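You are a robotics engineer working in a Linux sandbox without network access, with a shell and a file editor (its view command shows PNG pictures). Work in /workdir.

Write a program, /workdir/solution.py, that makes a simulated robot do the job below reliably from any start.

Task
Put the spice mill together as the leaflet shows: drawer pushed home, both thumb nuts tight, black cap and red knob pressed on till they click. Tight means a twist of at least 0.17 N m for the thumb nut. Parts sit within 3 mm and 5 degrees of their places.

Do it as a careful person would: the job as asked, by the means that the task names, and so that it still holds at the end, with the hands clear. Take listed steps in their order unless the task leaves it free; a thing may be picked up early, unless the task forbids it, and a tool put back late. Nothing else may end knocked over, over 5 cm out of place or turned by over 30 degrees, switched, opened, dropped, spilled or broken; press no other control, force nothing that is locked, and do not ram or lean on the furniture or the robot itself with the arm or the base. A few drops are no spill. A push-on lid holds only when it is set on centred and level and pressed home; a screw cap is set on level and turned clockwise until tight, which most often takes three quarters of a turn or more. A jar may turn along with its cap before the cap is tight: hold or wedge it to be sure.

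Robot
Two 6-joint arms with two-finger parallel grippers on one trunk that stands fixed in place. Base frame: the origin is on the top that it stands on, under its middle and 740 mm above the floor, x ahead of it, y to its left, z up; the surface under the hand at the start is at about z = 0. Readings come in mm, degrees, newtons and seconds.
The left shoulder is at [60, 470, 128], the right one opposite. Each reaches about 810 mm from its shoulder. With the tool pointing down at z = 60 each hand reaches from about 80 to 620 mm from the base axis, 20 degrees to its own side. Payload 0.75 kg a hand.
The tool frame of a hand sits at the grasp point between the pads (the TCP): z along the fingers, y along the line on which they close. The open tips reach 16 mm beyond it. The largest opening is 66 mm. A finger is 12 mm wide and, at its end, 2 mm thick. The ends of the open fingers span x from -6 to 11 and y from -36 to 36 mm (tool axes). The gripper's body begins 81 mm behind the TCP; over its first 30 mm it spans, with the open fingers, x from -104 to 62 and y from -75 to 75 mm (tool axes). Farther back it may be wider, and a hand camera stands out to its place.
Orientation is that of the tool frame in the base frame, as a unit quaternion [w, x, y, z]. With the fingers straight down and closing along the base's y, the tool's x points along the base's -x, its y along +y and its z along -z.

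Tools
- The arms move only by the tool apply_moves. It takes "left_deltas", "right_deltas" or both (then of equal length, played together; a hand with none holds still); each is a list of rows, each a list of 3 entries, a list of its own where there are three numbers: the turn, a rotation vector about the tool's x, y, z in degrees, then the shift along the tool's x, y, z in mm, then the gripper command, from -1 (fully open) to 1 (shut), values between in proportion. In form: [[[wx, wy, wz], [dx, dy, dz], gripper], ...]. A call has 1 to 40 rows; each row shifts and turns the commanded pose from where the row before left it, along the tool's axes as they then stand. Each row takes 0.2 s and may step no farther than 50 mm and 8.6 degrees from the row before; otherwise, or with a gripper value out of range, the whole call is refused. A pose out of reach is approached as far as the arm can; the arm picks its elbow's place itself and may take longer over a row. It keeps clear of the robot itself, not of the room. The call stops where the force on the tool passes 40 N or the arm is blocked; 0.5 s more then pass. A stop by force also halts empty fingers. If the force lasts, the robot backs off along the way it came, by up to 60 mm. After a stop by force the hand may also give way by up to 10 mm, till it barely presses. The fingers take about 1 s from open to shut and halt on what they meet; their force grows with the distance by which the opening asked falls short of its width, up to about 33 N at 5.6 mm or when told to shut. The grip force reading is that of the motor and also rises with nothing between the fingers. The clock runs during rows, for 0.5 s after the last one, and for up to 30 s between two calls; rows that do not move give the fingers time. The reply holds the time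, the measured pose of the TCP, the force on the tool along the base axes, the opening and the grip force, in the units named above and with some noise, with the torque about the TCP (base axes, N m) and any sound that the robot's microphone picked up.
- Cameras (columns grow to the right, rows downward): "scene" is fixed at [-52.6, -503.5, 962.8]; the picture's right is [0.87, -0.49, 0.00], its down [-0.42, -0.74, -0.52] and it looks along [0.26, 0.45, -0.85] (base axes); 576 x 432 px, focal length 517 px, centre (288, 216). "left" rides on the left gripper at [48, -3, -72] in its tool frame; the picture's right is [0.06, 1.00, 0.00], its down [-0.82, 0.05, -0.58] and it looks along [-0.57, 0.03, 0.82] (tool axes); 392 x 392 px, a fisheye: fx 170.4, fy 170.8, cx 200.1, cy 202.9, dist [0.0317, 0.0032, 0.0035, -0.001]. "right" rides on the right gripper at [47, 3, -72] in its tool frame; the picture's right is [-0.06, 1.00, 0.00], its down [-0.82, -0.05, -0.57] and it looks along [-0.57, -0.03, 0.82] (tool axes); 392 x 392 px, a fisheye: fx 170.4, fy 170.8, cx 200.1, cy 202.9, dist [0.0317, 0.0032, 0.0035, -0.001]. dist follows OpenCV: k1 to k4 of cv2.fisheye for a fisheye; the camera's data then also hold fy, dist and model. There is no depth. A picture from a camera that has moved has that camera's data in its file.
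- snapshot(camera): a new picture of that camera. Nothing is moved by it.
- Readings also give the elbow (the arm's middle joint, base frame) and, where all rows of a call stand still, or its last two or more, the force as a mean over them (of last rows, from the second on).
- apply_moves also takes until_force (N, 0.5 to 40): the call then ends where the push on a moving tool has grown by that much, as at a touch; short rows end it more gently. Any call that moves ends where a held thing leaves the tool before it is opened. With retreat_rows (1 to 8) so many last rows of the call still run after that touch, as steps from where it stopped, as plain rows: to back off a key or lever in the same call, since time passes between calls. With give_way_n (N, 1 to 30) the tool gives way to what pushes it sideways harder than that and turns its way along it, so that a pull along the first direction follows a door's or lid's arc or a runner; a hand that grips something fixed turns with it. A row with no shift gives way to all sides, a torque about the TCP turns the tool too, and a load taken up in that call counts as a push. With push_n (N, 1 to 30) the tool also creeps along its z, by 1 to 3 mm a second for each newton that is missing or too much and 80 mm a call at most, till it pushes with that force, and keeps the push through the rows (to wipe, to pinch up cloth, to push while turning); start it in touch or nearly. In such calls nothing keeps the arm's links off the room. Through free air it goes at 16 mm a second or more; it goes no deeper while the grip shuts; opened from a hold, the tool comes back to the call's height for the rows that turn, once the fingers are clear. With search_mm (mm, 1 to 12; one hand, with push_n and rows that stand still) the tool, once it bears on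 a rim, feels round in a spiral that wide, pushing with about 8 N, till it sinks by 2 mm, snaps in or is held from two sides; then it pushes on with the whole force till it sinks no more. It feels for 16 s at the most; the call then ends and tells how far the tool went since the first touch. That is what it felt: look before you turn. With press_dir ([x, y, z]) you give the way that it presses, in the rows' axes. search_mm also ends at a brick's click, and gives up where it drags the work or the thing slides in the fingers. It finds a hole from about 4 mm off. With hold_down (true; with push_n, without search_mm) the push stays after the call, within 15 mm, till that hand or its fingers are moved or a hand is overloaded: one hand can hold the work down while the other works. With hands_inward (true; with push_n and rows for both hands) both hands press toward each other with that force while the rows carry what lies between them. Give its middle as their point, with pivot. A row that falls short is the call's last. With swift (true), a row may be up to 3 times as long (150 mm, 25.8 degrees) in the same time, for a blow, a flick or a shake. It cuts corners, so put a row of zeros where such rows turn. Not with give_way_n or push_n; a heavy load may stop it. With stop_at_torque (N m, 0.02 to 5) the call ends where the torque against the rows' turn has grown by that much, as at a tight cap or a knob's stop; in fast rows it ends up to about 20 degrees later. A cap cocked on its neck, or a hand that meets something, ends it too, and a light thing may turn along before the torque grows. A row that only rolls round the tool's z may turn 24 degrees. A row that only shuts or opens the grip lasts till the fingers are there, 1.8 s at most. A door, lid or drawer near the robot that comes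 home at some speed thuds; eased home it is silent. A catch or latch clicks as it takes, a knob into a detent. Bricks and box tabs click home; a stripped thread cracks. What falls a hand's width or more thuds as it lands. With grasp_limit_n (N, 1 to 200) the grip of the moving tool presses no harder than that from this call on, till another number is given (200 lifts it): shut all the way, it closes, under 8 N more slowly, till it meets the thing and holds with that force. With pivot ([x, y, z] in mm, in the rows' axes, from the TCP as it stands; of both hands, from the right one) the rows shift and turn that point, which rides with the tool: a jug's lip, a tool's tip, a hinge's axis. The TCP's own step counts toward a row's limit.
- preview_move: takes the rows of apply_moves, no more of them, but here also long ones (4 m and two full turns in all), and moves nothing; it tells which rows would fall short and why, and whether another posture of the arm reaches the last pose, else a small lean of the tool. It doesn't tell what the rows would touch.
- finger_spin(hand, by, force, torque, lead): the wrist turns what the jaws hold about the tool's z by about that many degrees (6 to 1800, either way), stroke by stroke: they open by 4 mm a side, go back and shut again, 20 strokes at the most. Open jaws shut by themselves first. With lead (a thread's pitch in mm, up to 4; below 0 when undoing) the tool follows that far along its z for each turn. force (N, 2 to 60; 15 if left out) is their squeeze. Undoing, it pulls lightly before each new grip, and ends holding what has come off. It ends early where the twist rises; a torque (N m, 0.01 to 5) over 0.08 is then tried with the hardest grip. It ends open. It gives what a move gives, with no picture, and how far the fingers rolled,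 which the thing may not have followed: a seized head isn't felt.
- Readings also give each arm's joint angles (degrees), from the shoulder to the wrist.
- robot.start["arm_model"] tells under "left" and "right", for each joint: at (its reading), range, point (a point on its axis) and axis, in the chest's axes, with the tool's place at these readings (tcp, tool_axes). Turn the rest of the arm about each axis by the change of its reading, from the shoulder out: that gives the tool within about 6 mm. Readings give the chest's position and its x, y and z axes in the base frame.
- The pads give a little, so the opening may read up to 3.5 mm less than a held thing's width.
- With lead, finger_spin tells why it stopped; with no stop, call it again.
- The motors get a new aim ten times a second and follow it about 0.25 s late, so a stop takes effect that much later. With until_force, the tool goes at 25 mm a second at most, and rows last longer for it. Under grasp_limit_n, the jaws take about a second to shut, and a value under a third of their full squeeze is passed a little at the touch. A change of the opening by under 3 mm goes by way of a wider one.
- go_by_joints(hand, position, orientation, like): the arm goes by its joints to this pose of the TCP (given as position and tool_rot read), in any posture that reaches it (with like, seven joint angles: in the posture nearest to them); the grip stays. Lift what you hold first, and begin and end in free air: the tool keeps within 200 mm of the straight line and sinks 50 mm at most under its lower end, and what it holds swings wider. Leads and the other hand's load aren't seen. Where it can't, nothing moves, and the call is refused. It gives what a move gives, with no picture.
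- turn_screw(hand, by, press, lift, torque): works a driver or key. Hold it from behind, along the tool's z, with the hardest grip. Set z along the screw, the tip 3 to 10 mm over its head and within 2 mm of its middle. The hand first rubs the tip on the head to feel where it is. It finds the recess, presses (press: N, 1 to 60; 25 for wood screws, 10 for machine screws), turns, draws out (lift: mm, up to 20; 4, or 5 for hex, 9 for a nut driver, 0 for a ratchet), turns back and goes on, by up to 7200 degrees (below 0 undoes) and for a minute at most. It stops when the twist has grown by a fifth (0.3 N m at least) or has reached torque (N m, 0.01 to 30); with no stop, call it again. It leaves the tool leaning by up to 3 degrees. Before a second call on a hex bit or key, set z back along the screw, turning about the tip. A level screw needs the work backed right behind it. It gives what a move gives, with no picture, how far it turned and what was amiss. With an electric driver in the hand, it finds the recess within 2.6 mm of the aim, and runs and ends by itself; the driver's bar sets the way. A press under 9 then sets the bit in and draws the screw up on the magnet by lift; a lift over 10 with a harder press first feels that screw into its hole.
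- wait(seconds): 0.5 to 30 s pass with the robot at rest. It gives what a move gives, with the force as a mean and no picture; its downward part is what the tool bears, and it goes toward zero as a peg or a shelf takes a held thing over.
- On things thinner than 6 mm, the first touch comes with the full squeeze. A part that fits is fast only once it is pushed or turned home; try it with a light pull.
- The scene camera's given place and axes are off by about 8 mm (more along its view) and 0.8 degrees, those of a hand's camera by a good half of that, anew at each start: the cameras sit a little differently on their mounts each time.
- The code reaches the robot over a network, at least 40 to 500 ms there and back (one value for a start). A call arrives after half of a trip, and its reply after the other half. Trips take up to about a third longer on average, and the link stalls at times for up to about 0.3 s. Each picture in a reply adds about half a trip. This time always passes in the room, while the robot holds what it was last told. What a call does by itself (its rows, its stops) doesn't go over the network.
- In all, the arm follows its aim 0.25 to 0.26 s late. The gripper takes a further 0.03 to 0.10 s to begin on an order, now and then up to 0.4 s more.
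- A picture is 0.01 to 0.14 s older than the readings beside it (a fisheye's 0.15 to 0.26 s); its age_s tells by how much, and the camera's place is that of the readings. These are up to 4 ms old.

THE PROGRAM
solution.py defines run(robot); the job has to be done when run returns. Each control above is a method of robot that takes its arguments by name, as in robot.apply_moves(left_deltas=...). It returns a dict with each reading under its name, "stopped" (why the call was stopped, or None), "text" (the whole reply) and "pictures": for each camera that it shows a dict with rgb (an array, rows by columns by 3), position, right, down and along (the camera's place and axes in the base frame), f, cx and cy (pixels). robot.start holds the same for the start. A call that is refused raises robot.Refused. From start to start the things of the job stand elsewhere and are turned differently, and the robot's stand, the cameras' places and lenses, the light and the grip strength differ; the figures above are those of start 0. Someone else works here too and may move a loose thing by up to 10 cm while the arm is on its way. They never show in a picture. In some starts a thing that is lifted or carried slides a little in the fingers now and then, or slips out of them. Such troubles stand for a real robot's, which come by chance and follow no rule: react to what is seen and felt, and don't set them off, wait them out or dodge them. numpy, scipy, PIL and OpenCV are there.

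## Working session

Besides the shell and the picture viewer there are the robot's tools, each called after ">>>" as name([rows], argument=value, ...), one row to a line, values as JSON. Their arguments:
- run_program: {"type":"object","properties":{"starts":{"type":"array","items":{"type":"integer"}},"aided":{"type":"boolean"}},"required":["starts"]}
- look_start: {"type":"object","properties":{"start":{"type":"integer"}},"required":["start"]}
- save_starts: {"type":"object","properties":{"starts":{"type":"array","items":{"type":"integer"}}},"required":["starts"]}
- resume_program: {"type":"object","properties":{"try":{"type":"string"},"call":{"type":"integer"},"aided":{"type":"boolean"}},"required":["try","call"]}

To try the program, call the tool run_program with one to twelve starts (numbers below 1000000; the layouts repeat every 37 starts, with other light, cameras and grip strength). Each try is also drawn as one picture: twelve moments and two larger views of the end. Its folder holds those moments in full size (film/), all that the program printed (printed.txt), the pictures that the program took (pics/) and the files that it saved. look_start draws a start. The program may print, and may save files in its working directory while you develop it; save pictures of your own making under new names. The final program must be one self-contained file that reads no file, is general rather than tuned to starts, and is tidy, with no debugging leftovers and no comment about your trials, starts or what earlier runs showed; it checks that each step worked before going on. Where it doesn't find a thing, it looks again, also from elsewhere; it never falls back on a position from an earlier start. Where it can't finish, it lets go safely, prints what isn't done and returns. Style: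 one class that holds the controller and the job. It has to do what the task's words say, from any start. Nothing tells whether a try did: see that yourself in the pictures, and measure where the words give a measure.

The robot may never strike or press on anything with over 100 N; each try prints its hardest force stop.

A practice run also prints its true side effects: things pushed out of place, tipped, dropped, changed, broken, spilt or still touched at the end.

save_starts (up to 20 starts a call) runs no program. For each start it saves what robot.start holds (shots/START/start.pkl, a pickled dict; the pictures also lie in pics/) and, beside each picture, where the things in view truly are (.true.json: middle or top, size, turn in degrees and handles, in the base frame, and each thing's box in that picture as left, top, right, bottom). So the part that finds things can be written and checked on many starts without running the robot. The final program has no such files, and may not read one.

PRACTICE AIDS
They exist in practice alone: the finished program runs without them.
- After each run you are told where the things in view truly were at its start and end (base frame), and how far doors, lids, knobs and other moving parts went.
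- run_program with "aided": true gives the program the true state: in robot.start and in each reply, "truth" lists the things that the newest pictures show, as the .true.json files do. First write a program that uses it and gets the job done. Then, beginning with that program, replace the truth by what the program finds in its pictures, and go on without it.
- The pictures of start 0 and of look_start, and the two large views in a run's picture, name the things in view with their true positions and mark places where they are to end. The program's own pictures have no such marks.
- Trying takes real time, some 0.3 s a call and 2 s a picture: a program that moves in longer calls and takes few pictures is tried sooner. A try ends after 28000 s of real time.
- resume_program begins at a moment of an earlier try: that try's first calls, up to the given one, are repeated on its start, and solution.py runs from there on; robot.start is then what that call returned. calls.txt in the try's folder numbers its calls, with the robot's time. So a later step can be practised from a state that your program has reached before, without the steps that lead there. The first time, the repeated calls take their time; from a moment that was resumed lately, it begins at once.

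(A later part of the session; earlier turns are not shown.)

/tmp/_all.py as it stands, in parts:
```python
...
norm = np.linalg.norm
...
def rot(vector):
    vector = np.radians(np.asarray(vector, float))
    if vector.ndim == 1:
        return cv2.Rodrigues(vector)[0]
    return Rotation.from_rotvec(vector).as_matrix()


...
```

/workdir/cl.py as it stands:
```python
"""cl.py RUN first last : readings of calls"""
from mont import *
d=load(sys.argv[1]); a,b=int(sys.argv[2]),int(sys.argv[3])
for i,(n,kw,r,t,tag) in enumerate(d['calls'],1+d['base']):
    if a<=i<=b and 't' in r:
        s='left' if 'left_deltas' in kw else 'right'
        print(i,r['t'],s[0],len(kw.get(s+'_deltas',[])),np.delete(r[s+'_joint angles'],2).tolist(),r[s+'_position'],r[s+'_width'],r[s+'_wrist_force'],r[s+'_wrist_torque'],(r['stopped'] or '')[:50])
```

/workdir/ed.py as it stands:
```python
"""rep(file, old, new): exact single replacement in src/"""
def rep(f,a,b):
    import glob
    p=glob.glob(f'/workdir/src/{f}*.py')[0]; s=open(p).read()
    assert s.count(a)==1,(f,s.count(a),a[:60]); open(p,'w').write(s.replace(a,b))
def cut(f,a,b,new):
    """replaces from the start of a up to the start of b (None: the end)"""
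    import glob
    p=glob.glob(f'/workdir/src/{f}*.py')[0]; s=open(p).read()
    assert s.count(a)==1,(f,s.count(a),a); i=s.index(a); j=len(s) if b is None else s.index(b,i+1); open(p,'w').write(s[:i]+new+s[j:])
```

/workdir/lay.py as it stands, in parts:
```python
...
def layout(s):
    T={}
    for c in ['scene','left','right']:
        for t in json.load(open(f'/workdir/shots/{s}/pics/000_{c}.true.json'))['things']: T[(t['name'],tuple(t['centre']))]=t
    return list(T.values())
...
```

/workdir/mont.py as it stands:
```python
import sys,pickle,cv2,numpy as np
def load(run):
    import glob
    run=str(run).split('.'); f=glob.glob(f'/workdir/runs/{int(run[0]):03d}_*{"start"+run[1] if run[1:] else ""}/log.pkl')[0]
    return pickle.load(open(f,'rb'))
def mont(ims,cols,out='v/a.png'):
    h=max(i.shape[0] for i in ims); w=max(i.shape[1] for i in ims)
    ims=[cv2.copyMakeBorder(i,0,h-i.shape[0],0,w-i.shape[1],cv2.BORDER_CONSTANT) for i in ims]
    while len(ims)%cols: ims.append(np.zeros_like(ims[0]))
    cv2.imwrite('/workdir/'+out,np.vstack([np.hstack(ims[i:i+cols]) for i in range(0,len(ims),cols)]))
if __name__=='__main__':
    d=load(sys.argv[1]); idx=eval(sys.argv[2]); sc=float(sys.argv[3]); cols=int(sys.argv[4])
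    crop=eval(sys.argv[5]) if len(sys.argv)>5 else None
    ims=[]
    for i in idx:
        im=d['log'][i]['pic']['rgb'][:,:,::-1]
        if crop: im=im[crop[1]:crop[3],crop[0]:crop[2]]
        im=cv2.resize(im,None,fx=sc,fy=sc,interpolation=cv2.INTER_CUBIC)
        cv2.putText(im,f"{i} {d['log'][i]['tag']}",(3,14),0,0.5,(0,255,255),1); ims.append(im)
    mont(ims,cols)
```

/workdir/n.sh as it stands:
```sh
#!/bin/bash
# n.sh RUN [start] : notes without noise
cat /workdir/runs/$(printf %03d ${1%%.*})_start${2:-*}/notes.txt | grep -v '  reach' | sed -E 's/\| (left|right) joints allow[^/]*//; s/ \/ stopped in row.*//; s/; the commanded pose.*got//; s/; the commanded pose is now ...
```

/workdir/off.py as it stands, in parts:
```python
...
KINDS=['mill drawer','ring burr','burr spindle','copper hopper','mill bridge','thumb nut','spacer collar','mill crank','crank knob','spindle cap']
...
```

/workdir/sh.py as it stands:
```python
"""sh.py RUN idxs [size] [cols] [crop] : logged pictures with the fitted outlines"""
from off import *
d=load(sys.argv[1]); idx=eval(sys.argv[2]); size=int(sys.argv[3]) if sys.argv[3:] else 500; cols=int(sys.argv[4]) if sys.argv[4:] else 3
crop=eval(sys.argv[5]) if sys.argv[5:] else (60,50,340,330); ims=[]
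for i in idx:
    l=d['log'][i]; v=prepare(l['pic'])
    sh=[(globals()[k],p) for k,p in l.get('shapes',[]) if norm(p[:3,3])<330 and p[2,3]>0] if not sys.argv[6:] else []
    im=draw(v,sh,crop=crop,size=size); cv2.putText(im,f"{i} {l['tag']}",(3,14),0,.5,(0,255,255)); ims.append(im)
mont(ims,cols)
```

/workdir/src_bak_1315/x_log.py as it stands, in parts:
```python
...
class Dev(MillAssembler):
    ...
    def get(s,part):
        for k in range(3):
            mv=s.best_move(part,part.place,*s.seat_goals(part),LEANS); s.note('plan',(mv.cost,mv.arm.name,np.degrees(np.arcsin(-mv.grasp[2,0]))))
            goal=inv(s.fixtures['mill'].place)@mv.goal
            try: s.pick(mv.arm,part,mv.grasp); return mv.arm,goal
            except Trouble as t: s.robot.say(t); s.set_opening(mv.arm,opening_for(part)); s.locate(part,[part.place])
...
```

```bash
cd /workdir; W=150 ./n.sh 34 1 | grep -B9 -A3 "fingers came off" ; echo; W=150 ./n.sh 34 6 | grep -B12 -A12 "get tight"; echo;  W=150 ./n.sh 34 10 | grep -B5 -A3 "fingers came off"
```

```text
301 p99 513s stroke 120.04 24.00 [ 2.29 -2.33 0.39] [ 0.11 -0.11 0.03]
303 p99 520s stroke 119.80 24.70 [ 2.04 -2.97 -0.25] [ 0.02 -0.11 0.02]
305 p99 525s stroke 120.20 23.00 [ 2.26 -2.18 -0.32] [ 0.11 -0.06 0.07]
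307 p99 531s stroke 119.76 23.50 [ 1.53 -4.24 -1.54] [-0.1 0. 0.05]
309 p99 537s stroke 120.11 24.20 [ 2.1 -2.9 -3.1] [-0.04 -0.11 0.05]
311 p99 542s stroke 119.71 24.80 [ 1.75 -3.36 -3.81] [-0.11 -0.13 0.01]
313 p99 548s stroke 120.18 23.20 [ 1.56 -4.16 -3.79] [-0.03 0.01 0.05]
315 p99 553s stroke 120.02 23.00 [ 1.56 -4.25 -3.2 ] [-0.11 -0.15 0.06]
317 p99 560s stroke 120.29 23.10 [ 1.55 -4.59 -3.72] [ 0.05 -0.03 0.06]
317 p99 560s TROUBLE the fingers came off the thumb nut
===== thumb nut
320 p99 564s stance 2.64 right [ 0.11 -0.09 -0.99] [-0.76 0.64 -0.14]
326 p101 573s straddle [ 0.18 0.9 17.89]
327 p101 575s close_in [ 0.32 0.98 -0.18]
330 p101 582s stroke 119.67 23.30 [ 0.75 -4.34 0.44] [-0.01 -0.05 0.04]
332 p101 588s stroke 119.83 24.60 [ 1.28 -3.31 0.68] [0.03 0.06 0.04]
334 p101 593s stroke 119.86 23.40 [-0.75 -6.91 -2.64] [-0.12 -0.14 0.02]
334 p101 593s TROUBLE the fingers came off the thumb nut
===== thumb nut
337 p101 598s stance 3.36 right [ 0.14 -0.02 -0.99] [-0.98 0.17 -0.14]
347 p103 613s straddle [ 0.09 -0.42 17.54]

422 p116 772s stroke 119.90 23.90 [ 0.85 0.09 -2.46] [-0.18 0.01 0.01]
424 p116 778s stroke 119.96 22.40 [ 1.02 -0.08 -2.67] [0.24 0.17 0. ]
426 p116 783s stroke 119.86 24.00 [ 1.02 -0.03 -2.72] [-0.28 0.03 0. ]
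428 p116 788s stroke 119.91 22.70 [ 0.34 -0.77 -2.59] [-0.38 -0.03 0.03]
430 p116 794s stroke 120.11 23.80 [ 1.21 -0.11 -2.73] [0.02 0.06 0.05]
432 p116 800s stroke 120.26 22.40 [ 0.62 -0.89 -3.03] [0.07 0.07 0.04]
434 p116 806s stroke 120.12 24.00 [ 0.97 0.15 -1.99] [-0.2 -0.09 -0.01]
436 p116 812s stroke 119.69 22.70 [ 0.7 -0.89 -2.25] [-0.34 0. 0. ]
 call 438 {'stop_at_torque': 0.12, 'grasp_limit_n': 12} STOP r7: the torque grew by the amount asked
438 p116 818s stroke 86.35 23.10 [ 4.71 1.43 -2.43] [0.25 0.1 0.05]
441 p117 821s thumb nut inspect 0.39 [-0.22 0.1 0.39 0.3 -0.16 0.01] true[-41.5 0.7 142. ] y-173 t0
442 p117 826s tight 0.10 0.00 83.43
445 p117 831s TROUBLE the thumb nut does not get tight
===== thumb nut
447 p117 834s stance 1.31 left [ 0.07 -0. -1. ] [-1. -0. -0.07]
453 p119 843s straddle [-0.12 0.19 17.16]
454 p119 846s close_in [-0.16 -0.59 -1.11]
 call 457 {'stop_at_torque': 0.12, 'grasp_limit_n': 12} STOP r7: the torque grew by the amount asked
457 p119 852s stroke 83.48 23.20 [3.17 0.16 0.99] [ 0.12 0. -0.01]
460 p120 855s thumb nut inspect 0.37 [ 0.63 0.1 -0.82 -0.33 1.17 -0.34] true[-42.3 -0.4 142. ] y-174 t0
461 p120 861s tight 0.34 22.10 82.34
CHECKPOINT 6 464
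===== thumb nut
464 p120 866s plan 2.25 right True 10.00
468 p121 876s thumb nut check 0.54 @[ 467.3 -201.7 6.2] t1.1 err[ 0. -3. -1.] T0
--
535 p132 1009s stroke 120.16 22.50 [ 1.15 0.53 -0.29] [-0.05 -0.05 0.06]
537 p132 1015s stroke 120.15 23.70 [ 1.02 0.66 -0.87] [-0.23 -0.17 0.03]
539 p132 1021s stroke 119.79 24.20 [ 0.71 -0.21 -0.88] [-0.19 -0.16 0.04]
541 p132 1026s stroke 119.94 22.40 [ 0.89 0.37 -0.33] [-0.26 -0.18 0. ]
543 p132 1032s stroke 119.92 22.80 [ 0.97 0.19 -0.41] [-0.03 -0.05 0.05]
545 p132 1038s stroke 120.14 22.50 [1.34 0.3 0.42] [-0.28 -0.17 0.04]
547 p132 1044s stroke 119.93 24.10 [ 0.94 0.4 -0.41] [-0.05 -0.1 0.06]
549 p132 1050s stroke 119.94 22.40 [ 0.98 0.57 -0.92] [0.08 0.08 0.08]
 call 551 {'stop_at_torque': 0.12, 'grasp_limit_n': 12} STOP r5: the torque grew by the amount asked
551 p132 1055s stroke 51.22 23.10 [ 1.84 1.36 -0.89] [0.14 0.01 0.01]
554 p133 1058s thumb nut inspect 0.48 [ 1.08 -0.46 -2.14 -0.07 -0.68 0.03] true[ 41.8 0.2 142. ] y122 t0 true[-42.3 -0.4 142. ] y-175 t0
555 p133 1064s tight -0.04 22.80 84.12
558 p133 1068s TROUBLE the thumb nut does not get tight
===== thumb nut
560 p133 1071s stance 0.55 left [-0. -0. -1.] [-0.77 0.64 -0. ]
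566 p135 1080s straddle [-0.16 -0.45 15.86]
567 p135 1083s close_in [ 1.01 -0.68 1.02]
 call 570 {'stop_at_torque': 0.12, 'grasp_limit_n': 12} STOP r5: the torque grew by the amount asked
570 p135 1089s stroke 67.52 23.30 [ 0.54 0.84 -1.56] [ 0.08 -0.02 0.01]
573 p136 1092s thumb nut inspect 0.51 [ 1.13 -0.39 -2.03 -0.47 -0.45 0.07] true[ 41.8 0.2 142. ] y118 t0 true[-42.3 -0.4 142. ] y-175 t0
 call 574 {'stop_at_torque': 0.28, 'grasp_limit_n': 200} STOP r7: the torque grew by the amount asked
574 p136 1096s tight -0.01 22.20 67.19
CHECKPOINT 7 577
===== spacer
577 p136 1100s plan 1.98 right True 20.00

637 p154 1132s stroke 120.16 23.30 [ 2.61 -0.1 -4.68] [-0.04 0.11 0.06]
639 p154 1138s stroke 119.65 24.50 [ 1.85 -1.43 -3.82] [-0.03 -0.07 0.07]
641 p154 1144s stroke 120.23 22.90 [ 1.56 -1.23 -4.63] [ 0.2 -0.19 -0.03]
 call 643 {'stop_at_torque': 0.12, 'grasp_limit_n': 12} STOP r7: the torque grew by the amount asked
643 p154 1150s stroke 89.79 23.00 [ 6.19 0.91 -3.68] [-0.03 0.03 -0.05]
643 p154 1150s TROUBLE the fingers came off the thumb nut
===== thumb nut
646 p154 1154s stance 4.42 right [ 0.09 -0.15 -0.98] [-0.49 0.85 -0.17]
653 p156 1163s straddle [-1.15 0.11 22.29]
654 p156 1166s close_in [-3.01 0.39 -0.01]
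 call 657 {'stop_at_torque': 0.12, 'grasp_limit_n': 12} STOP r4: the torque grew by the amount asked
657 p156 1171s stroke 17.42 23.70 [ 5.88 -4.18 -0.51] [-0.13 0.2 -0.01]
657 p156 1171s TROUBLE the fingers came off the thumb nut
===== thumb nut
660 p156 1175s stance 5.13 right [ 0.09 -0.15 -0.98] [-0.49 0.85 -0.17]
669 p158 1187s straddle [-1.67 -0.45 22.22]
673 p159 1192s straddle [-0.86 0.39 17.2 ]
674 p159 1195s close_in [ 1.02 -0.01 0.43]
 call 677 {'stop_at_torque': 0.12, 'grasp_limit_n': 12} STOP r5: the torque grew by the amount asked
677 p159 1201s stroke 64.98 20.50 [10.89 -0.98 -1.35] [0. 0.03 0.07]
677 p159 1201s TROUBLE the fingers came off the thumb nut
===== thumb nut
680 p159 1205s stance 5.27 right [ 0.06 -0.16 -0.98] [-0.34 0.93 -0.17]
693 p161 1222s straddle [-1.88 -1.36 7.95]
```

```bash
cd /workdir && W=160 ./n.sh 34 7 | grep -B4 -A3 "met something on" | head -9; W=160 ./n.sh 34 7 | sed -n '/CHECKPOINT 5/,$p' | head -44
```

```text
47 p19 62s ring burr first -0.02 @[ 509. -257.8 8.6] t168.2 err[ 81. -325. -4.] T0 y19
49 p20 64s ring burr first 0.02 @[ 426.1 -269.8 26. ] t54.4 err[ -2. -337. 13.] T0 y21
56 p23 77s ring burr first 0.13 @[269.2 549.9 16.8] t160.1 err[-159. 483. 4.] T0 y23
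 call 57 {} STOP r8: the force on the tool passed its limit at 48 N (the readings are from after the stop) / stops so far: 1, the hardest at 48 N
57 p23 80s TROUBLE the left hand met something on its way
61 p24 97s ring burr first 0.25 @[196.6 586.4 21.5] t66.5 err[-231. 519. 9.] T0 y2
63 p25 105s ring burr second 0.09 @[198.9 583.3 27.5] t56.4 err[-229. 516. 14.] T0 y18
65 p26 111s ring burr first 0.38 @[427.3 69.6 12.6] t1.2 err[-1. 3. -0.] T0 y0
--
CHECKPOINT 5 348
===== thumb nut
348 p108 595s plan 1.48 right True -10.00
352 p109 606s thumb nut check 0.51 @[ 506. -260.6 5.9] t2.2 err[ 1. 2. -1.] T0
359 p110 616s thumb nut check 0.43 @[ 506.8 -260.4 7.1] t3.0 err[2. 3. 0.] T0
360 p110 618s close_in [ 0.73 0.29 -0.32]
362 p111 619s thumb nut check 0.38 @[ 506.6 -260.2 6.7] t3.6 err[ 2. 3. -0.] T0
363 p111 622s thumb nut shut 23.90 @[ 506.6 -260.2 6.7] t3.6 err[ 2. 3. -0.] T0
365 p112 623s thumb nut held 0.39 held[ 4.4 -0.1 10.9] ax[13.3 -0.6] 
367 p113 633s wide 0.25 0.35 0.38
367 p113 633s thumb nut measure 0.35 0.41 [-5.68 -1.66 27.38] [2.56 3.97 0.43] held[ 1.9 -0.2 15.1] ax[ 9.2 -0.8] true[ 49.5 0.9 174. ] y-127 t6
377 p114 649s thumb nut measure 0.33 0.36 [-0.94 -0.69 -1.36] [-0.14 0.06 0.21] held[ 2. -0.2 15.1] ax[ 9.1 -0.9] true[ 45.1 -1.6 161. ] y-128 t2
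384 p115 660s thumb nut measure 0.29 0.35 [ 0.04 0.82 -0.69] [-0.02 -0.49 -0.14] held[ 1.9 -0.2 15.1] ax[ 9.1 -1. ] true[ 44.2 -3.7 162. ] y-128 t2
388 p116 666s thumb nut measure 0.31 0.35 [0.23 0.76 0.59] [-0.18 -0.3 0.2 ] held[ 1.9 -0.1 15.2] ax[ 9.2 -1.2] true[ 43.5 -2.9 163. ] y-128 t2
 call 389 {'until_force': np.float64(13.8443407279299)} / stops so far: 1, the hardest at 48 N
390 p117 668s thumb nut measure 0.34 0.35 [-0.9 2.2 2.28] [ 0.33 -0.23 0.24] held[ 2. -0.1 14.8] ax[ 9.5 -1.2] true[ 45.6 -3.8 154. ] y-128 t2
 call 392 {} / heard: thud / stops so far: 1, the hardest at 48 N
394 p118 673s thumb nut inspect 0.13 [ 0.48 0.58 -1.42 0.47 0.52 -0. ] 
394 p118 673s stance 2.60 left [-0.14 -0. -0.99] [ 0.99 0. -0.14]
408 p120 701s straddle [-1.94 1.65 9.27]
415 p121 710s straddle [ 1.05 -0.07 18.01]
416 p121 712s close_in [ 0.15 -0.04 0.47]
 call 419 {'stop_at_torque': 0.12, 'grasp_limit_n': 12} / stops so far: 1, the hardest at 48 N
419 p121 718s stroke 119.53 5.40 [ 1.32 -1.01 -1.21] [ 0.17 0.14 -0.02]
419 p121 718s TROUBLE the fingers came off the thumb nut
===== thumb nut
422 p121 722s stance 2.62 left [-0.1 0. -0.99] [ 0.99 -0. -0.1 ]
429 p123 732s straddle [ 0.33 0.38 17.51]
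430 p123 735s close_in [ 0.32 -1.24 -0.88]
 call 433 {'stop_at_torque': 0.12, 'grasp_limit_n': 12} / stops so far: 1, the hardest at 48 N
433 p123 742s stroke 119.27 5.80 [ 0.64 -2.47 1.6 ] [ 0.36 0.18 -0.03]
433 p123 742s TROUBLE the fingers came off the thumb nut
===== thumb nut
436 p123 746s stance 3.19 left [-0.1 0. -0.99] [ 0.99 -0. -0.1 ]
446 p125 760s straddle [ 0.34 -0.02 17.04]
447 p125 762s close_in [-0.75 0.05 0.22]
 call 450 {'stop_at_torque': 0.12, 'grasp_limit_n': 12} / stops so far: 1, the hardest at 48 N
450 p125 769s stroke 119.47 5.60 [ 0.75 -2.13 0.05] [ 0.15 0.17 -0.02]
450 p125 769s TROUBLE the fingers came off the thumb nut
===== thumb nut
453 p125 773s stance 4.84 left [-0.14 0. -0.99] [ 0.99 -0. -0.14]
460 p127 784s straddle [ 0.46 -1.22 16.21]
470 p128 796s straddle [ 0.09 0.44 17.37]
471 p128 800s close_in [ 0.85 1.23 -0.81]
```

```bash
cd /workdir && W=150 ./n.sh 34 23 | sed -n '/CHECKPOINT 2/,$p' | grep -v "=====" | head -75
```

```text
CHECKPOINT 2 182
182 p63 346s plan 1.45 left True -20.00
185 p64 357s spindle check 0.06 @[417.3 201.8 67.6] t0.0 err[2. 2. 1.] T0 y0
185 p64 357s TROUBLE the spindle is no longer there
190 p65 365s spindle first 0.18 @[421.2 201.5 77.3] t2.4 err[ 6. 2. 10.] T0 y9
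192 p66 371s spindle second 0.17 @[418. 201.2 72.6] t0.9 err[3. 1. 6.] T0 y2
192 p66 371s plan 1.70 left True 20.00
195 p67 376s spindle check 0.15 @[419.8 200.4 72.9] t0.1 err[5. 0. 6.] T0 y4
199 p68 381s spindle check 0.18 @[420.1 200.6 71.3] t0.1 err[5. 1. 4.] T0 y1
200 p68 384s close_in [ 0.06 1.06 -0.64]
202 p69 385s spindle check 0.23 @[420.5 200.4 67.9] t0.2 err[5. 0. 1.] T0 y2
203 p69 387s spindle shut 7.30 @[420.5 200.4 67.9] t0.2 err[5. 0. 1.] T0 y2
206 p70 392s spindle measure 0.22 0.34 [ 1.37 1.61 47.8 ] [-0.96 0.71 1.08] held[ 4.8 0. 14.7] ax[-19.5 -0.1] true[ -1. 1.6 166. ] y-1 t1
210 p71 396s spindle measure 0.23 0.33 [ 0.84 -0.41 -0.87] [-0.14 0.17 0.11] held[ 4.7 0. 14.7] ax[-19.5 -0.1] true[ -2.3 -0.9 156. ] y-2 t1
214 p72 401s spindle measure 0.20 0.32 [-0.45 -0.3 -0.17] [-0.06 -0.01 0.06] held[ 4.7 0. 14.6] ax[-19.5 -0.1] true[ -3.3 -1.2 156. ] y-2 t1
216 p73 406s spindle measure 0.20 0.31 [ 1.84 0.1 -1.3 ] [ 0.54 -0.63 -0.22] held[ 4.8 0. 14.7] ax[-19.5 -0.1] true[ -1.4 -0.6 117. ] y-2 t1
220 p74 411s spindle inspect 0.20 [ 0.5 0.17 -3.12 -0.96 1.59 1.59] true[ -0.7 0.7 117. ] y-2 t0
CHECKPOINT 3 220
220 p74 411s plan 1.95 left True -20.00
223 p75 418s hopper check 0.48 @[265.9 429.2 22.5] t0.5 err[ 4. 2. -1.] T0
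227 p76 423s hopper check 0.47 @[266. 429.4 23. ] t0.7 err[ 4. 2. -0.] T0
228 p76 426s close_in [-0.33 -0.24 0.84]
230 p77 427s hopper check 0.51 @[266. 429.4 22.9] t0.6 err[ 4. 2. -0.] T0
231 p77 430s hopper shut 55.70 @[266. 429.4 22.9] t0.6 err[ 4. 2. -0.] T0
233 p78 432s hopper held 0.55 held[ 2.8 0.1 10.5] ax[19.4 0.4] 
235 p79 438s hopper measure 0.45 0.31 [ 1.88 0.95 112.39] [-0.22 0.21 -0.36] held[ 2.8 0.2 10.1] ax[19.6 0. ] true[ -1.7 -2.8 217. ] y152 t1
242 p80 447s hopper measure 0.45 0.32 [ 1.53 0.87 -0.21] [-0.61 1.3 -0.13] held[ 2.8 0.2 10.1] ax[19.3 0.5] true[ -0.1 -1.3 204. ] y153 t1
246 p81 452s hopper measure 0.44 0.30 [0.75 0.12 0.19] [-0.09 0.44 -0.16] held[ 2.8 0.2 10.1] ax[19.1 0.6] true[ 0.5 0. 205. ] y153 t1
250 p82 458s hopper measure 0.43 0.20 [-0.78 0.67 2.21] [-0.98 -1.46 -0.01] held[ 2.9 0.2 10.2] ax[19.5 0.9] true[ 0.5 0. 120. ] y153 t2
254 p83 463s TROUBLE the mill is not where it was
273 p91 493s TROUBLE no hand can look there
289 p99 517s TROUBLE no hand can look there
305 p107 543s TROUBLE no hand can look there
321 p115 566s TROUBLE no hand can look there
337 p123 591s TROUBLE no hand can look there
353 p131 615s TROUBLE no hand can look there
369 p139 638s TROUBLE no hand can look there
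 call 371 {} STOP r17: the held thing left the tool / heard: thud
371 p139 648s TROUBLE the hopper slipped out of the fingers
391 p147 678s TROUBLE no hand can look there
407 p155 702s TROUBLE no hand can look there
423 p163 725s TROUBLE no hand can look there
439 p171 749s TROUBLE no hand can look there
455 p179 772s TROUBLE no hand can look there
471 p187 795s TROUBLE no hand can look there
TROUBLE no hand can look there
~~~~~^^^^^^^^^^^^^^^^^^^^^^^^^^^^^^^^
 File "solution.py", line 1289, in peer
 raise Trouble('no hand can look there')
<run_path>.Trouble: no hand can look there

During handling of the above exception, another exception occurred:

Traceback (most recent call last):
 File "solution.py", line 2225, in run
 try: f(lg)
 ~^^^^
 File "solution.py", line 2233, in run
 Dev(lg).run()
 ~~~~~~~~~~~^^
 File "solution.py", line 2125, in run
 self.persist(self.withdraw)
 ~~~~~~~~~~~~^^^^^^^^^^^^^^^
 File "solution.py", line 2099, in persist
 self.note('TROUBLE', str(trouble))
 ~~~~~~~~~^^^^^^^^^^^^^^^^^^^^^^^^^
 File "solution.py", line 2185, in note
 if s.troubles>16: s.robot.say('TROUBLE',value); raise RuntimeError('too many troubles')
 ^^^^^^^^^^^^^^^^^^^^^^^^^^^^^^^^^^^^^^^
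RuntimeError: too many troubles

END t 817.8 cpu 95 real 1385 in calls 751 MB 481
```

```bash
cd /workdir && python3 sh.py 34.7 111,112,113,116,117,118 500 3 "(110,90,300,280)"
```

```text
(no output)
```

View /workdir/v/a.png

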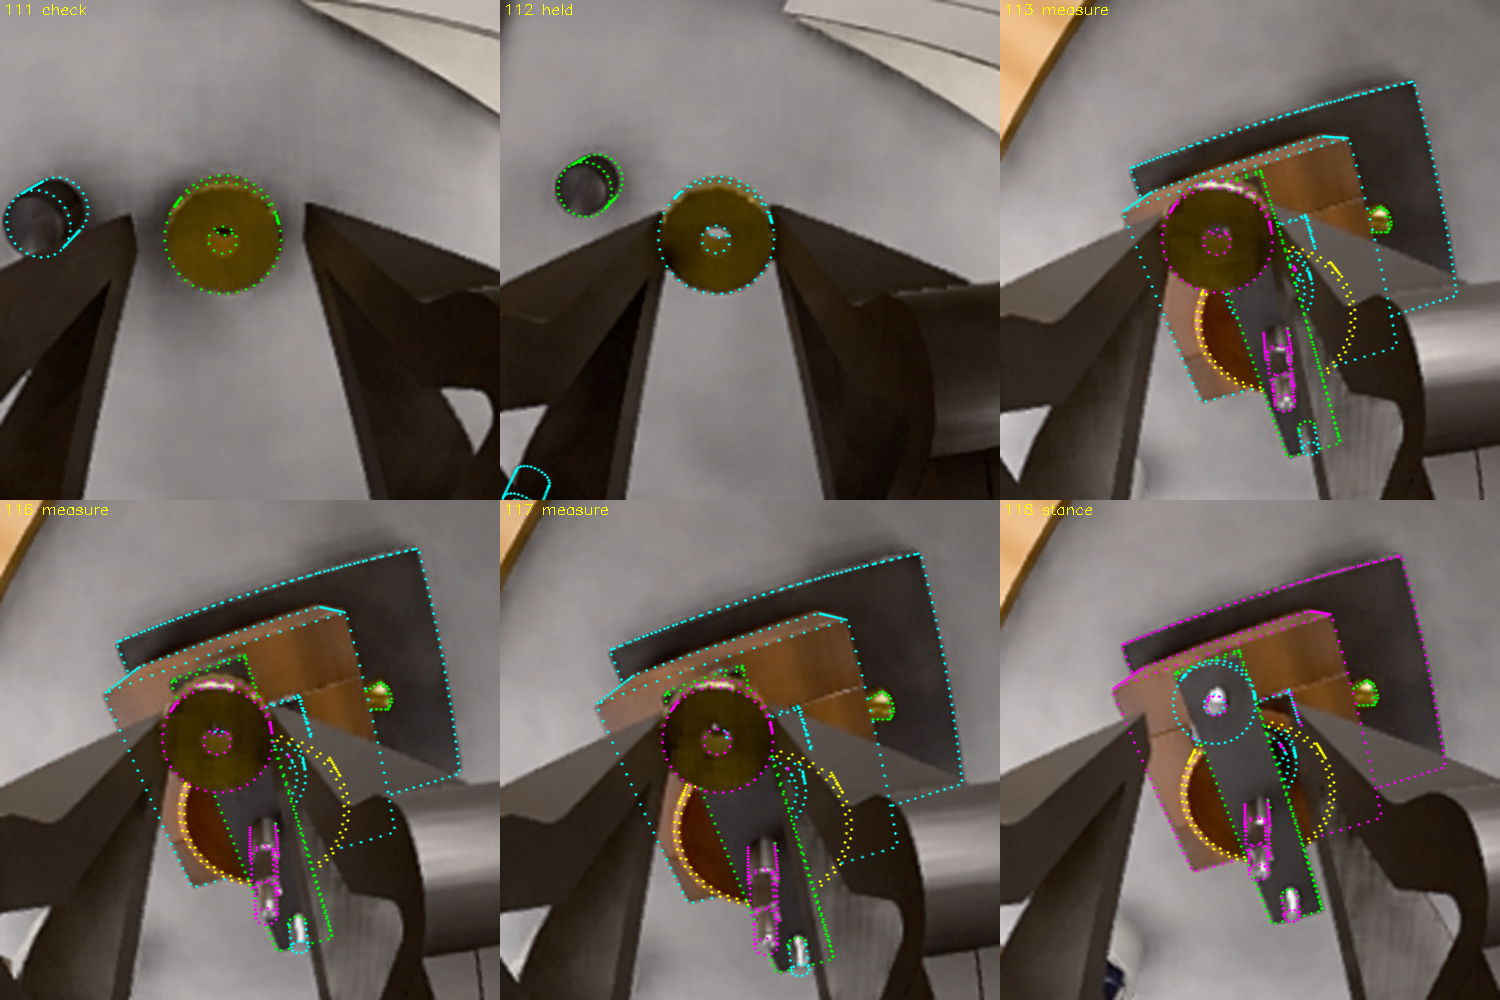

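```bash
cd /workdir && cat > slides.py <<'EOF'
import re,sys,glob,numpy as np
np.set_printoptions(precision=1,suppress=True)
for f in sorted(sum([glob.glob(f'runs/{int(r):03d}_start*/notes.txt') for r in sys.argv[1:]],[])):
    prev=None
    for l in open(f):
        m=re.match(r'(\d+) (p\d+) \S+ (.*?) (held|measure|parked) (\S+).*held\[(.*?)\] ax\[(.*?)\]',l)
        if not m: continue
        h=np.array(m[6].split()+m[7].split(),float)
        if m[4]!='held' and prev and prev[0]==m[3] and m[3]!='spindle' and (np.linalg.norm((h-prev[1])[:3])>2.2 or abs(h[3]-prev[1][3])>4): print(f.split('/')[1],m[2],m[3],prev[2],'>',m[4],'score',prev[3],m[5],prev[1][[0,2,3]],'d',(h-prev[1])[[0,2,3]])
        prev=(m[3],h,m[4],m[5])
EOF
python3 slides.py 33 34 | grep -v "033_start2 "; python3 sh.py 34.23 64,81,82,83,91 500 3 "(30,20,370,360)"
```

```text
033_start0 p47 drawer measure > measure score 0.32 0.21 [  3.8   9.7 -11.8] d [ 0.  -2.3  2.2]
033_start0 p119 thumb nut measure > measure score 0.43 0.46 [  5.1   7.3 -10.4] d [  0.4  -4.3 -17.3]
033_start0 p120 thumb nut measure > measure score 0.46 0.32 [  5.5   3.  -27.7] d [-2.8  2.  -7.8]
033_start3 p63 ring burr held > measure score 0.33 0.36 [ 4.3  8.8 -2.6] d [-1.1  2.1  0.1]
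033_start3 p106 bridge measure > measure score 0.49 0.47 [  2.    4.1 -15.7] d [-0.5 -1.1 -4.6]
033_start5 p47 drawer measure > measure score 0.37 0.29 [ 3.2 10.7 -9.4] d [4.4 1.2 2.9]
033_start5 p55 ring burr held > measure score 0.33 0.36 [ 2.3 11.8  8.4] d [0.5 1.7 4.5]
033_start5 p98 hopper held > measure score 0.50 0.40 [4.2 9.1 8.6] d [-0.3  8.  -3.8]
034_start1 p113 thumb nut measure > measure score 0.49 0.38 [  5.1   8.4 -30.7] d [ -7.9  -3.4 -15.8]
034_start1 p116 thumb nut measure > measure score 0.06 0.32 [ -4.4   4.8 -46.8] d [ 6.2  5.4 -2. ]
034_start10 p67 drawer held > measure score 0.41 0.44 [ 3.5 10.  -9.8] d [ 0.4  0.2 -4.1]
034_start10 p114 bridge held > measure score 0.56 0.55 [ 1.7 10.6 19.6] d [-0.9  5.1 -0.8]
034_start23 p59 ring burr measure > measure score 0.35 0.30 [ 3.6 10.4 14. ] d [-1.   3.4 -1.4]
034_start23 p62 ring burr measure > measure score 0.35 0.35 [ 2.2 14.1 16.3] d [-0.6 -5.3  0.1]
034_start7 p100 bridge held > measure score 0.62 0.54 [2.9 9.4 9.7] d [-0.5  2.8 -0.3]
034_start7 p113 thumb nut held > measure score 0.39 0.35 [ 4.4 10.9 13.3] d [-2.5  4.2 -4.1]
```

View /workdir/v/a.png

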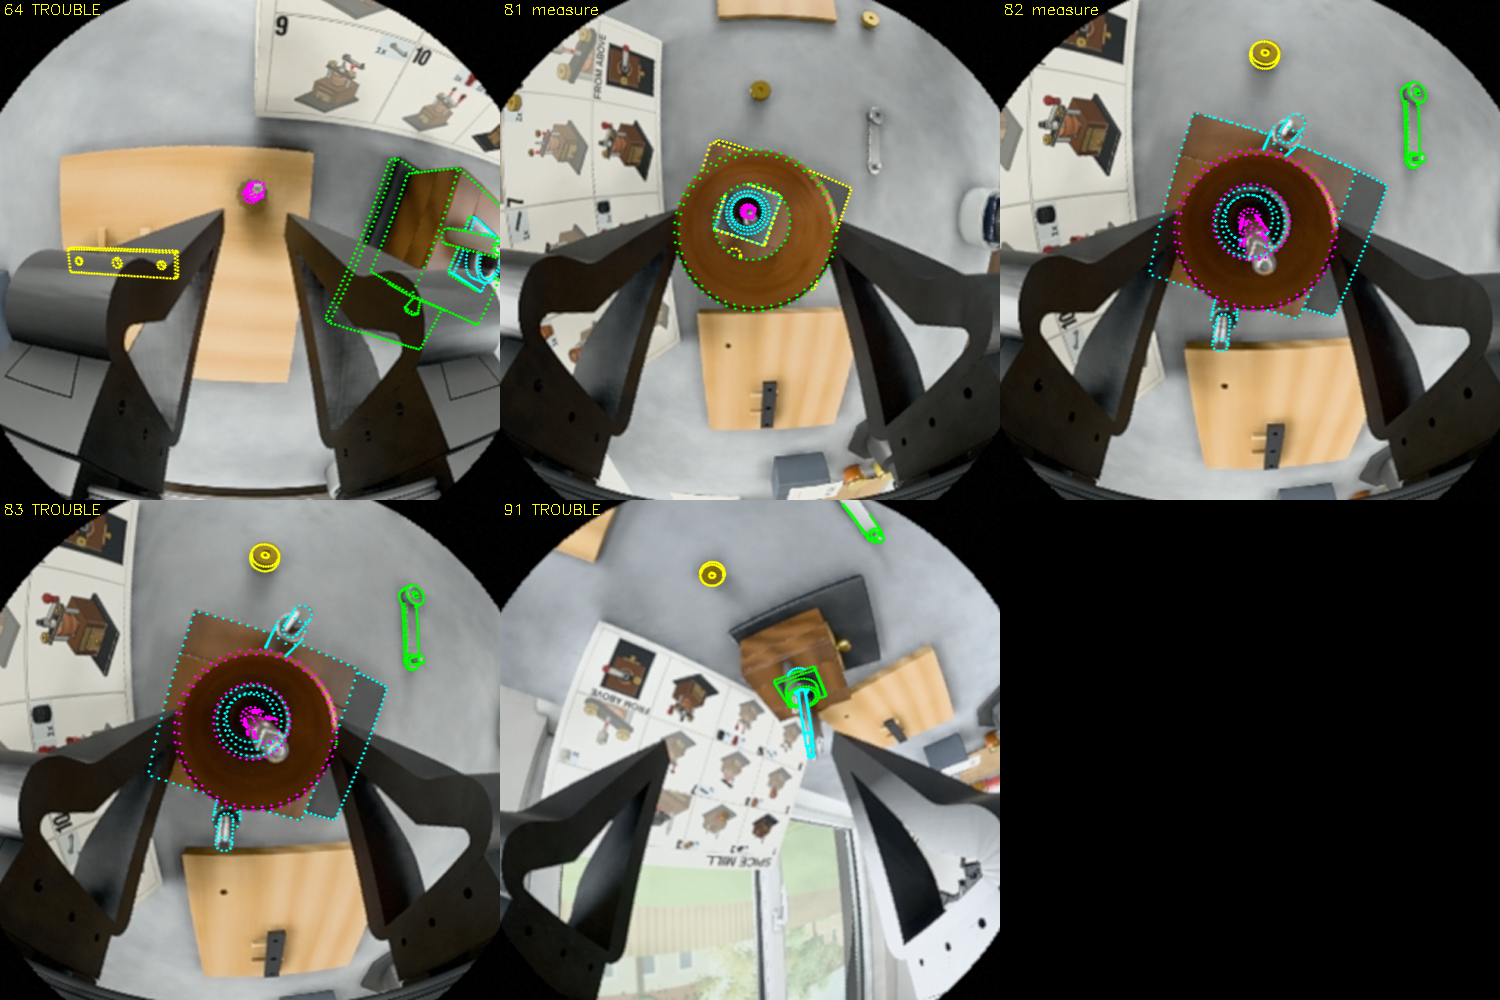

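```bash
cd /workdir && cat lay.py; python3 - <<'EOF'
from lay import *
import collections
ext=collections.defaultdict(list)
for s in range(37):
    L=layout(s)
    for t in L:
        c=np.array(t['centre']); sz=np.array(t.get('size',[0,0,0])); R=np.abs(rot(Z*t.get('yaw',0)))
        h=R@sz/2; ext[t['name']].append(np.r_[c-h,c+h])
for n,v in ext.items():
    v=np.array(v); print(n,len(v),v[:,:3].min(0).round(),v[:,3:].max(0).round())
EOF
cat > mv.py <<'EOF'
"""mv.py RUN starts : when things truly moved without being held"""
from off import *
for s in sys.argv[2:]:
    d=load(f'{sys.argv[1]}.{s}'); last=None; o=[]
    for i,l in enumerate(d['log']):
        for t in l['truth'] or []:
            if 'body' in t['name']:
                c=np.array([*t['centre'][:2],t['yaw']])
                if last is not None and np.abs(c-last).max()>2: o.append(f"p{i} c{l['call']} {l['tag']} {c-last}")
                last=c
    print(s,o)
EOF
python3 mv.py 34 1 6 7 10 23; python3 mv.py 33 0 3 5 12 13
```

```text
from off import *
def layout(s):
    T={}
    for c in ['scene','left','right']:
        for t in json.load(open(f'/workdir/shots/{s}/pics/000_{c}.true.json'))['things']: T[(t['name'],tuple(t['centre']))]=t
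    return list(T.values())
if __name__=='__main__':
  for s in range(37):
    L=layout(s); t=[t for t in L if 'body' in t['name']][0]; P=pose([*t['centre'][:2],0],rot(Z*t['yaw']))@shift(0,27.5)
    o=f"{s:2d} ({P[0,3]:.0f},{P[1,3]:.0f}) y{t['yaw']:.0f}"
    for sd in (1,-1):
        v=P[:3,3]-(60,470*sd,0); d=apply(P,(0,-85,0))-(60,470*sd,0); o+=f" | {norm(v):.0f} dir{wrap(heading(v)-t['yaw']):.0f} porch{norm(d):.0f}"
    print(o,len(L))
spice mill body 37 [ 103. -161.    0.] [491. 225. 148.]
mill drawer 37 [ 75. -46.   0.] [534. 522.  53.]
ring burr 37 [44. 36.  0.] [529. 548.  43.]
burr spindle 37 [302. 166.   6.] [456. 313. 128.]
copper hopper 37 [87. 65.  0.] [539. 562.  63.]
mill bridge 37 [244. 243.  25.] [401. 469.  33.]
spacer collar 37 [  97. -441.   -1.] [500.  97.  28.]
mill crank 36 [  98. -460.    0.] [509.  47.  32.]
thumb nut 74 [  76. -457.    0.] [520. 148.  24.]
spindle cap 37 [ 152. -438.    0.] [495.  48.  26.]
crank knob 37 [  66. -449.   -7.] [488.  57.  46.]
spice mill leaflet 35 [ 388. -295.    0.] [719. 381. 266.]
mill works board 36 [125. 122.   0.] [493. 503.  24.]
mill crank board 37 [  74. -458.    0.] [459. -70.  10.]
shipping label 3 [138. 532.  75.] [302. 708.  75.]
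label feeder 2 [162. 510.   0.] [330. 730.  76.]
marmalade jar 2 [ 45. 600.   0.] [145. 750.  52.]
1 []
6 []
7 []
10 ['p52 c129 measure [ 4. -7. -3.]']
23 []
0 ['p108 c381  [-3. -7.  5.]']
3 []
5 []
12 []
13 []
```

```bash
cd /workdir && W=150 ./n.sh 34 10 | sed -n '/CHECKPOINT 0/,/CHECKPOINT 2/p' | grep -vE "=====|first|second" | head -42; python3 - <<'EOF'
from lay import *
o=[]
for s in range(37):
    L=layout(s); b=[t for t in L if 'works' in t['name']]
    if b: o.append((round(max(t['centre'][1] for t in L if t['name'] in KINDS)-b[0]['centre'][1]),round(b[0]['centre'][1])))
print(sorted(o)[-8:])
EOF
```

```text
CHECKPOINT 0 95
95 p43 182s plan 5.88 left True 0.00
98 p44 194s drawer check 0.35 @[220.1 164.7 30.5] t26.6 err[ 8. -17. 2.] T27 y179
102 p45 199s drawer check 0.33 @[220.3 165.5 29.8] t26.5 err[ 8. -17. 1.] T27 y179
103 p45 201s close_in [ 0.28 -1.11 -2.39]
105 p46 202s drawer check 0.32 @[220.1 166. 29.7] t26.7 err[ 8. -16. 1.] T27 y179
106 p46 204s drawer shut 55.10 @[220.1 166. 29.7] t26.7 err[ 8. -16. 1.] T27 y179
108 p47 206s drawer held 0.31 held[3. 0.2 7.3] ax[-0.3 -0.6] 
110 p48 212s drawer measure 0.41 0.44 [ 1.3 -16.53 36.43] [-3.27 -0.73 0.21] held[3. 0.1 6.8] ax[-3.1 -0.3] true[ 0.4 -108.5 70. ] y-180 t6
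118 p49 222s drawer measure 0.38 0.47 [-1.54 1.23 0.75] [ 0.04 -0.13 -0.36] held[3.1 0.1 6.7] ax[-3.4 -0.1] true[ -1.9 -91.5 35. ] y179 t3
125 p50 231s drawer measure 0.37 0.47 [-0.56 0.32 0.57] [ 0.33 -0.04 -0.01] held[3. 0.1 6.8] ax[-3.2 -0.2] true[ -0.9 -92.5 35. ] y-180 t2
127 p51 233s drawer measure 0.38 0.48 [ -0.15 -12.74 -1.14] [ 1.78 -0.89 0.21] held[3.8 0.1 6.3] ax[ 0.6 -0.4] true[ -0.9 -89.5 33. ] y-180 t0
129 p52 236s drawer measure 0.38 0.52 [ 1.83 -11.78 -0.74] [ 1.35 -0.07 2.16] held[4.8 0.1 5.6] ax[2.3 0.1] true[ 0.2 -87.6 33. ] y-178 t0
133 p52 241s TROUBLE the drawer does not go into its slot
150 p55 270s plan 4.28 left False -10.00
152 p56 274s drawer check 0.46 @[117.3 24.8 22. ] t2.3 err[ 0. -1. 4.] T0 y0
162 p57 289s drawer check 0.42 @[117.6 25.5 21.3] t1.8 err[ 1. -1. 3.] T0 y-0
163 p57 291s close_in [ 1.55 -0.56 -1.16]
165 p58 292s drawer check 0.41 @[117.2 25.4 21.9] t2.0 err[ 0. -1. 4.] T0 y-0
166 p58 294s drawer shut 54.80 @[117.2 25.4 21.9] t2.0 err[ 0. -1. 4.] T0 y-0
168 p59 296s drawer held 0.40 held[5.6 0.4 8.1] ax[9.2 1.1] 
182 p62 321s plan 1.30 left True 10.00
184 p63 327s drawer check 0.45 @[129.4 176.9 20. ] t0.3 err[2. 3. 2.] T0 y-0
188 p64 331s drawer check 0.43 @[129.4 176.8 20.1] t0.3 err[2. 3. 2.] T0 y-0
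189 p64 334s close_in [ 0.42 1.73 -0.32]
191 p65 335s drawer check 0.42 @[129. 176.9 19.7] t0.2 err[2. 3. 2.] T0 y-0
192 p65 337s drawer shut 54.90 @[129. 176.9 19.7] t0.2 err[2. 3. 2.] T0 y-0
194 p66 339s drawer held 0.41 held[ 3.5 -0. 10. ] ax[-9.8 0.2] 
196 p67 342s drawer measure 0.44 0.37 [ 4.5 -17.28 33.04] [-3.92 0.09 -0.74] held[ 3.9 0.3 10.2] ax[-13.9 0.2] true[ 3.8 -125.5 68. ] y-1 t6
204 p68 353s drawer measure 0.40 0.49 [-0.47 -1.4 0.3 ] [-0.3 -0.36 -0.37] held[ 4. 0.3 10. ] ax[-13.9 0.3] true[ -0.2 -110.7 35. ] y0 t2
211 p69 362s drawer measure 0.41 0.48 [ 0.71 -0.51 0.22] [-0. 0.19 0.12] held[ 4. 0.3 10. ] ax[-14. 0.3] true[ 0.7 -109.6 35. ] y0 t2
213 p70 364s drawer measure 0.38 0.50 [-0.68 -0.21 0.34] [ 0.4 0.16 -0.09] held[4. 0.2 9.9] ax[-13.7 0.2] true[ -0.5 -92.7 34. ] y0 t1
215 p71 367s wide 0.27 0.27 0.42
215 p71 367s drawer measure 0.27 0.45 [-0.4 2.82 1.6 ] [ 1.12 -0.01 0.07] held[3.8 0.3 9.2] ax[-12.4 0.1] true[ 0.4 -62.6 33. ] y0 t1
219 p72 373s drawer inspect 0.46 [ 0.18 -1.18 1.3 -0.92 -0.26 0.29] true[ 0.4 -62.6 33. ] y1 t0
219 p72 373s stance 0.85 left [ 0. 0.17 -0.98] [-0. -0.98 -0.17]
230 p73 391s pushed [ 2.96 3.25 -0.8 ] [-5.4 8.2 0. ]
235 p74 398s drawer inspect 0.27 [-0.76 1.12 0.1 -0.17 0.13 0.37] true[ -0.8 -15.5 33. ] y0 t0
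CHECKPOINT 1 235
235 p74 398s plan 5.93 left True -20.00
238 p75 404s ring burr check 0.51 @[209.4 310.5 19.3] t26.5 err[ 3. 1. -2.] T30 y-6
243 p76 410s ring burr check 0.45 @[209.2 310.4 20.1] t27.4 err[ 3. 1. -1.] T30 y-7
[(151, 308), (151, 370), (152, 370), (156, 293), (157, 270), (161, 370), (164, 312), (176, 296)]
```

```bash
cd /workdir && W=150 ./n.sh 34 10 | sed -n '/^680 p159/,/CHECKPOINT 7/p' | head -20; python3 cl.py 34.10 681 700
```

```text
680 p159 1205s stance 5.27 right [ 0.06 -0.16 -0.98] [-0.34 0.93 -0.17]
693 p161 1222s straddle [-1.88 -1.36 7.95]
703 p162 1235s straddle [ 0.67 -0.35 16.7 ]
704 p162 1238s close_in [0.8 0.45 4.35]
705 p162 1239s close_in [ 1.1 -0.24 0.58]
 call 708 {'stop_at_torque': 0.12, 'grasp_limit_n': 12} STOP r7: the torque grew by the amount asked
708 p162 1245s stroke 117.65 23.50 [ 0.98 -0.6 -0.29] [-0.02 -0.01 0.04]
711 p163 1248s thumb nut inspect 0.45 [ 0.31 -0.17 -0.35 -0.29 -0.74 -0. ] true[ 41.6 -0.3 142. ] y2 t0 true[-42.5 0.3 142. ] y-10 t0
 call 712 {'stop_at_torque': 0.28, 'grasp_limit_n': 200} STOP r9: the torque grew by the amount asked
712 p163 1252s tight -0.06 22.40 72.03
CHECKPOINT 7 715
681 1207.2 r 1 [51.6, 40.8, 34.1, 7.1, 101.2, -53.6] [379.1, -29.0, 197.1] 31.4 [-0.2, 0.0, 1.2] [-0.19, 0.07, 0.05] 
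682 1208.5 r 2 [52.6, 36.8, 44.3, 6.4, 92.8, -49.4] [373.1, -23.2, 181.7] 31.4 [10.8, 14.1, 3.6] [-0.1, 0.16, 0.06] 
684 1210.6 r 3 [51.7, 38.2, 41.8, 5.9, 94.4, -49.6] [383.0, -28.0, 180.8] 31.4 [-6.1, -6.8, -2.5] [0.09, -0.03, 0.0] 
685 1212.2 r 4 [52.1, 38.1, 43.0, 6.6, 93.4, -50.0] [378.5, -24.2, 176.8] 31.4 [11.7, 14.6, 4.7] [-0.17, 0.11, 0.01] 
686 1213.4 r 2 [52.8, 37.6, 44.3, 6.6, 92.0, -50.3] [373.2, -19.4, 175.0] 31.4 [11.2, 15.4, 3.1] [-0.16, 0.13, 0.01] 
687 1214.7 r 2 [51.7, 38.5, 41.3, 5.7, 94.6, -49.9] [384.2, -28.0, 180.9] 31.4 [-4.9, -5.2, -1.8] [0.08, 0.04, 0.02] 
688 1216.3 r 4 [52.2, 38.2, 42.9, 6.4, 93.3, -50.1] [378.3, -23.1, 176.5] 31.4 [12.4, 15.1, 4.1] [-0.24, 0.08, 0.0] 
689 1217.6 r 2 [52.9, 37.0, 44.9, 6.5, 91.8, -50.3] [372.2, -20.1, 176.8] 31.4 [12.2, 14.6, 4.3] [-0.18, 0.1, 0.01] 
690 1218.9 r 2 [51.5, 37.9, 42.7, 5.9, 93.8, -50.2] [384.0, -29.4, 179.2] 31.4 [-7.1, -10.6, -3.9] [0.09, 0.02, 0.03] 
691 1220.6 r 4 [52.5, 38.0, 42.3, 6.2, 93.9, -49.9] [376.3, -22.7, 181.1] 31.4 [2.1, 1.9, 0.7] [-0.26, 0.06, -0.01] 
692 1222.0 r 3 [52.6, 38.0, 45.2, 6.5, 91.6, -50.1] [374.6, -21.8, 166.0] 31.4 [11.1, 14.4, 3.5] [-0.23, 0.09, 0.0] 
694 1223.9 r 2 [51.5, 39.4, 39.7, 6.4, 95.8, -50.2] [384.5, -26.8, 181.1] 31.4 [-10.0, -11.6, -4.8] [0.22, -0.1, 0.02] 
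695 1225.5 r 4 [51.6, 39.0, 41.0, 7.3, 94.5, -51.0] [380.9, -23.3, 178.0] 31.4 [11.8, 15.5, 4.8] [-0.22, 0.06, 0.02] 
696 1226.8 r 2 [52.5, 37.6, 44.1, 7.3, 92.0, -50.6] [374.0, -19.3, 175.0] 31.4 [12.1, 14.8, 2.2] [-0.16, 0.16, 0.04] 
697 1228.1 r 2 [51.3, 39.6, 39.4, 6.0, 96.2, -50.0] [386.7, -29.2, 181.1] 31.4 [-9.0, -11.8, -4.7] [0.2, -0.09, -0.01] 
698 1229.8 r 4 [52.0, 38.1, 42.6, 6.9, 93.5, -50.2] [378.7, -23.4, 178.1] 31.4 [11.6, 14.5, 4.4] [-0.21, 0.12, -0.01] 
699 1231.0 r 2 [52.2, 37.9, 43.9, 7.1, 92.4, -50.7] [376.6, -21.5, 174.4] 31.4 [12.1, 15.4, 4.8] [-0.27, 0.07, 0.01] 
700 1232.3 r 2 [51.3, 39.1, 40.2, 6.5, 95.6, -50.2] [385.0, -28.6, 181.2] 31.4 [-9.3, -11.1, -4.6] [0.21, -0.08, -0.02] 
```

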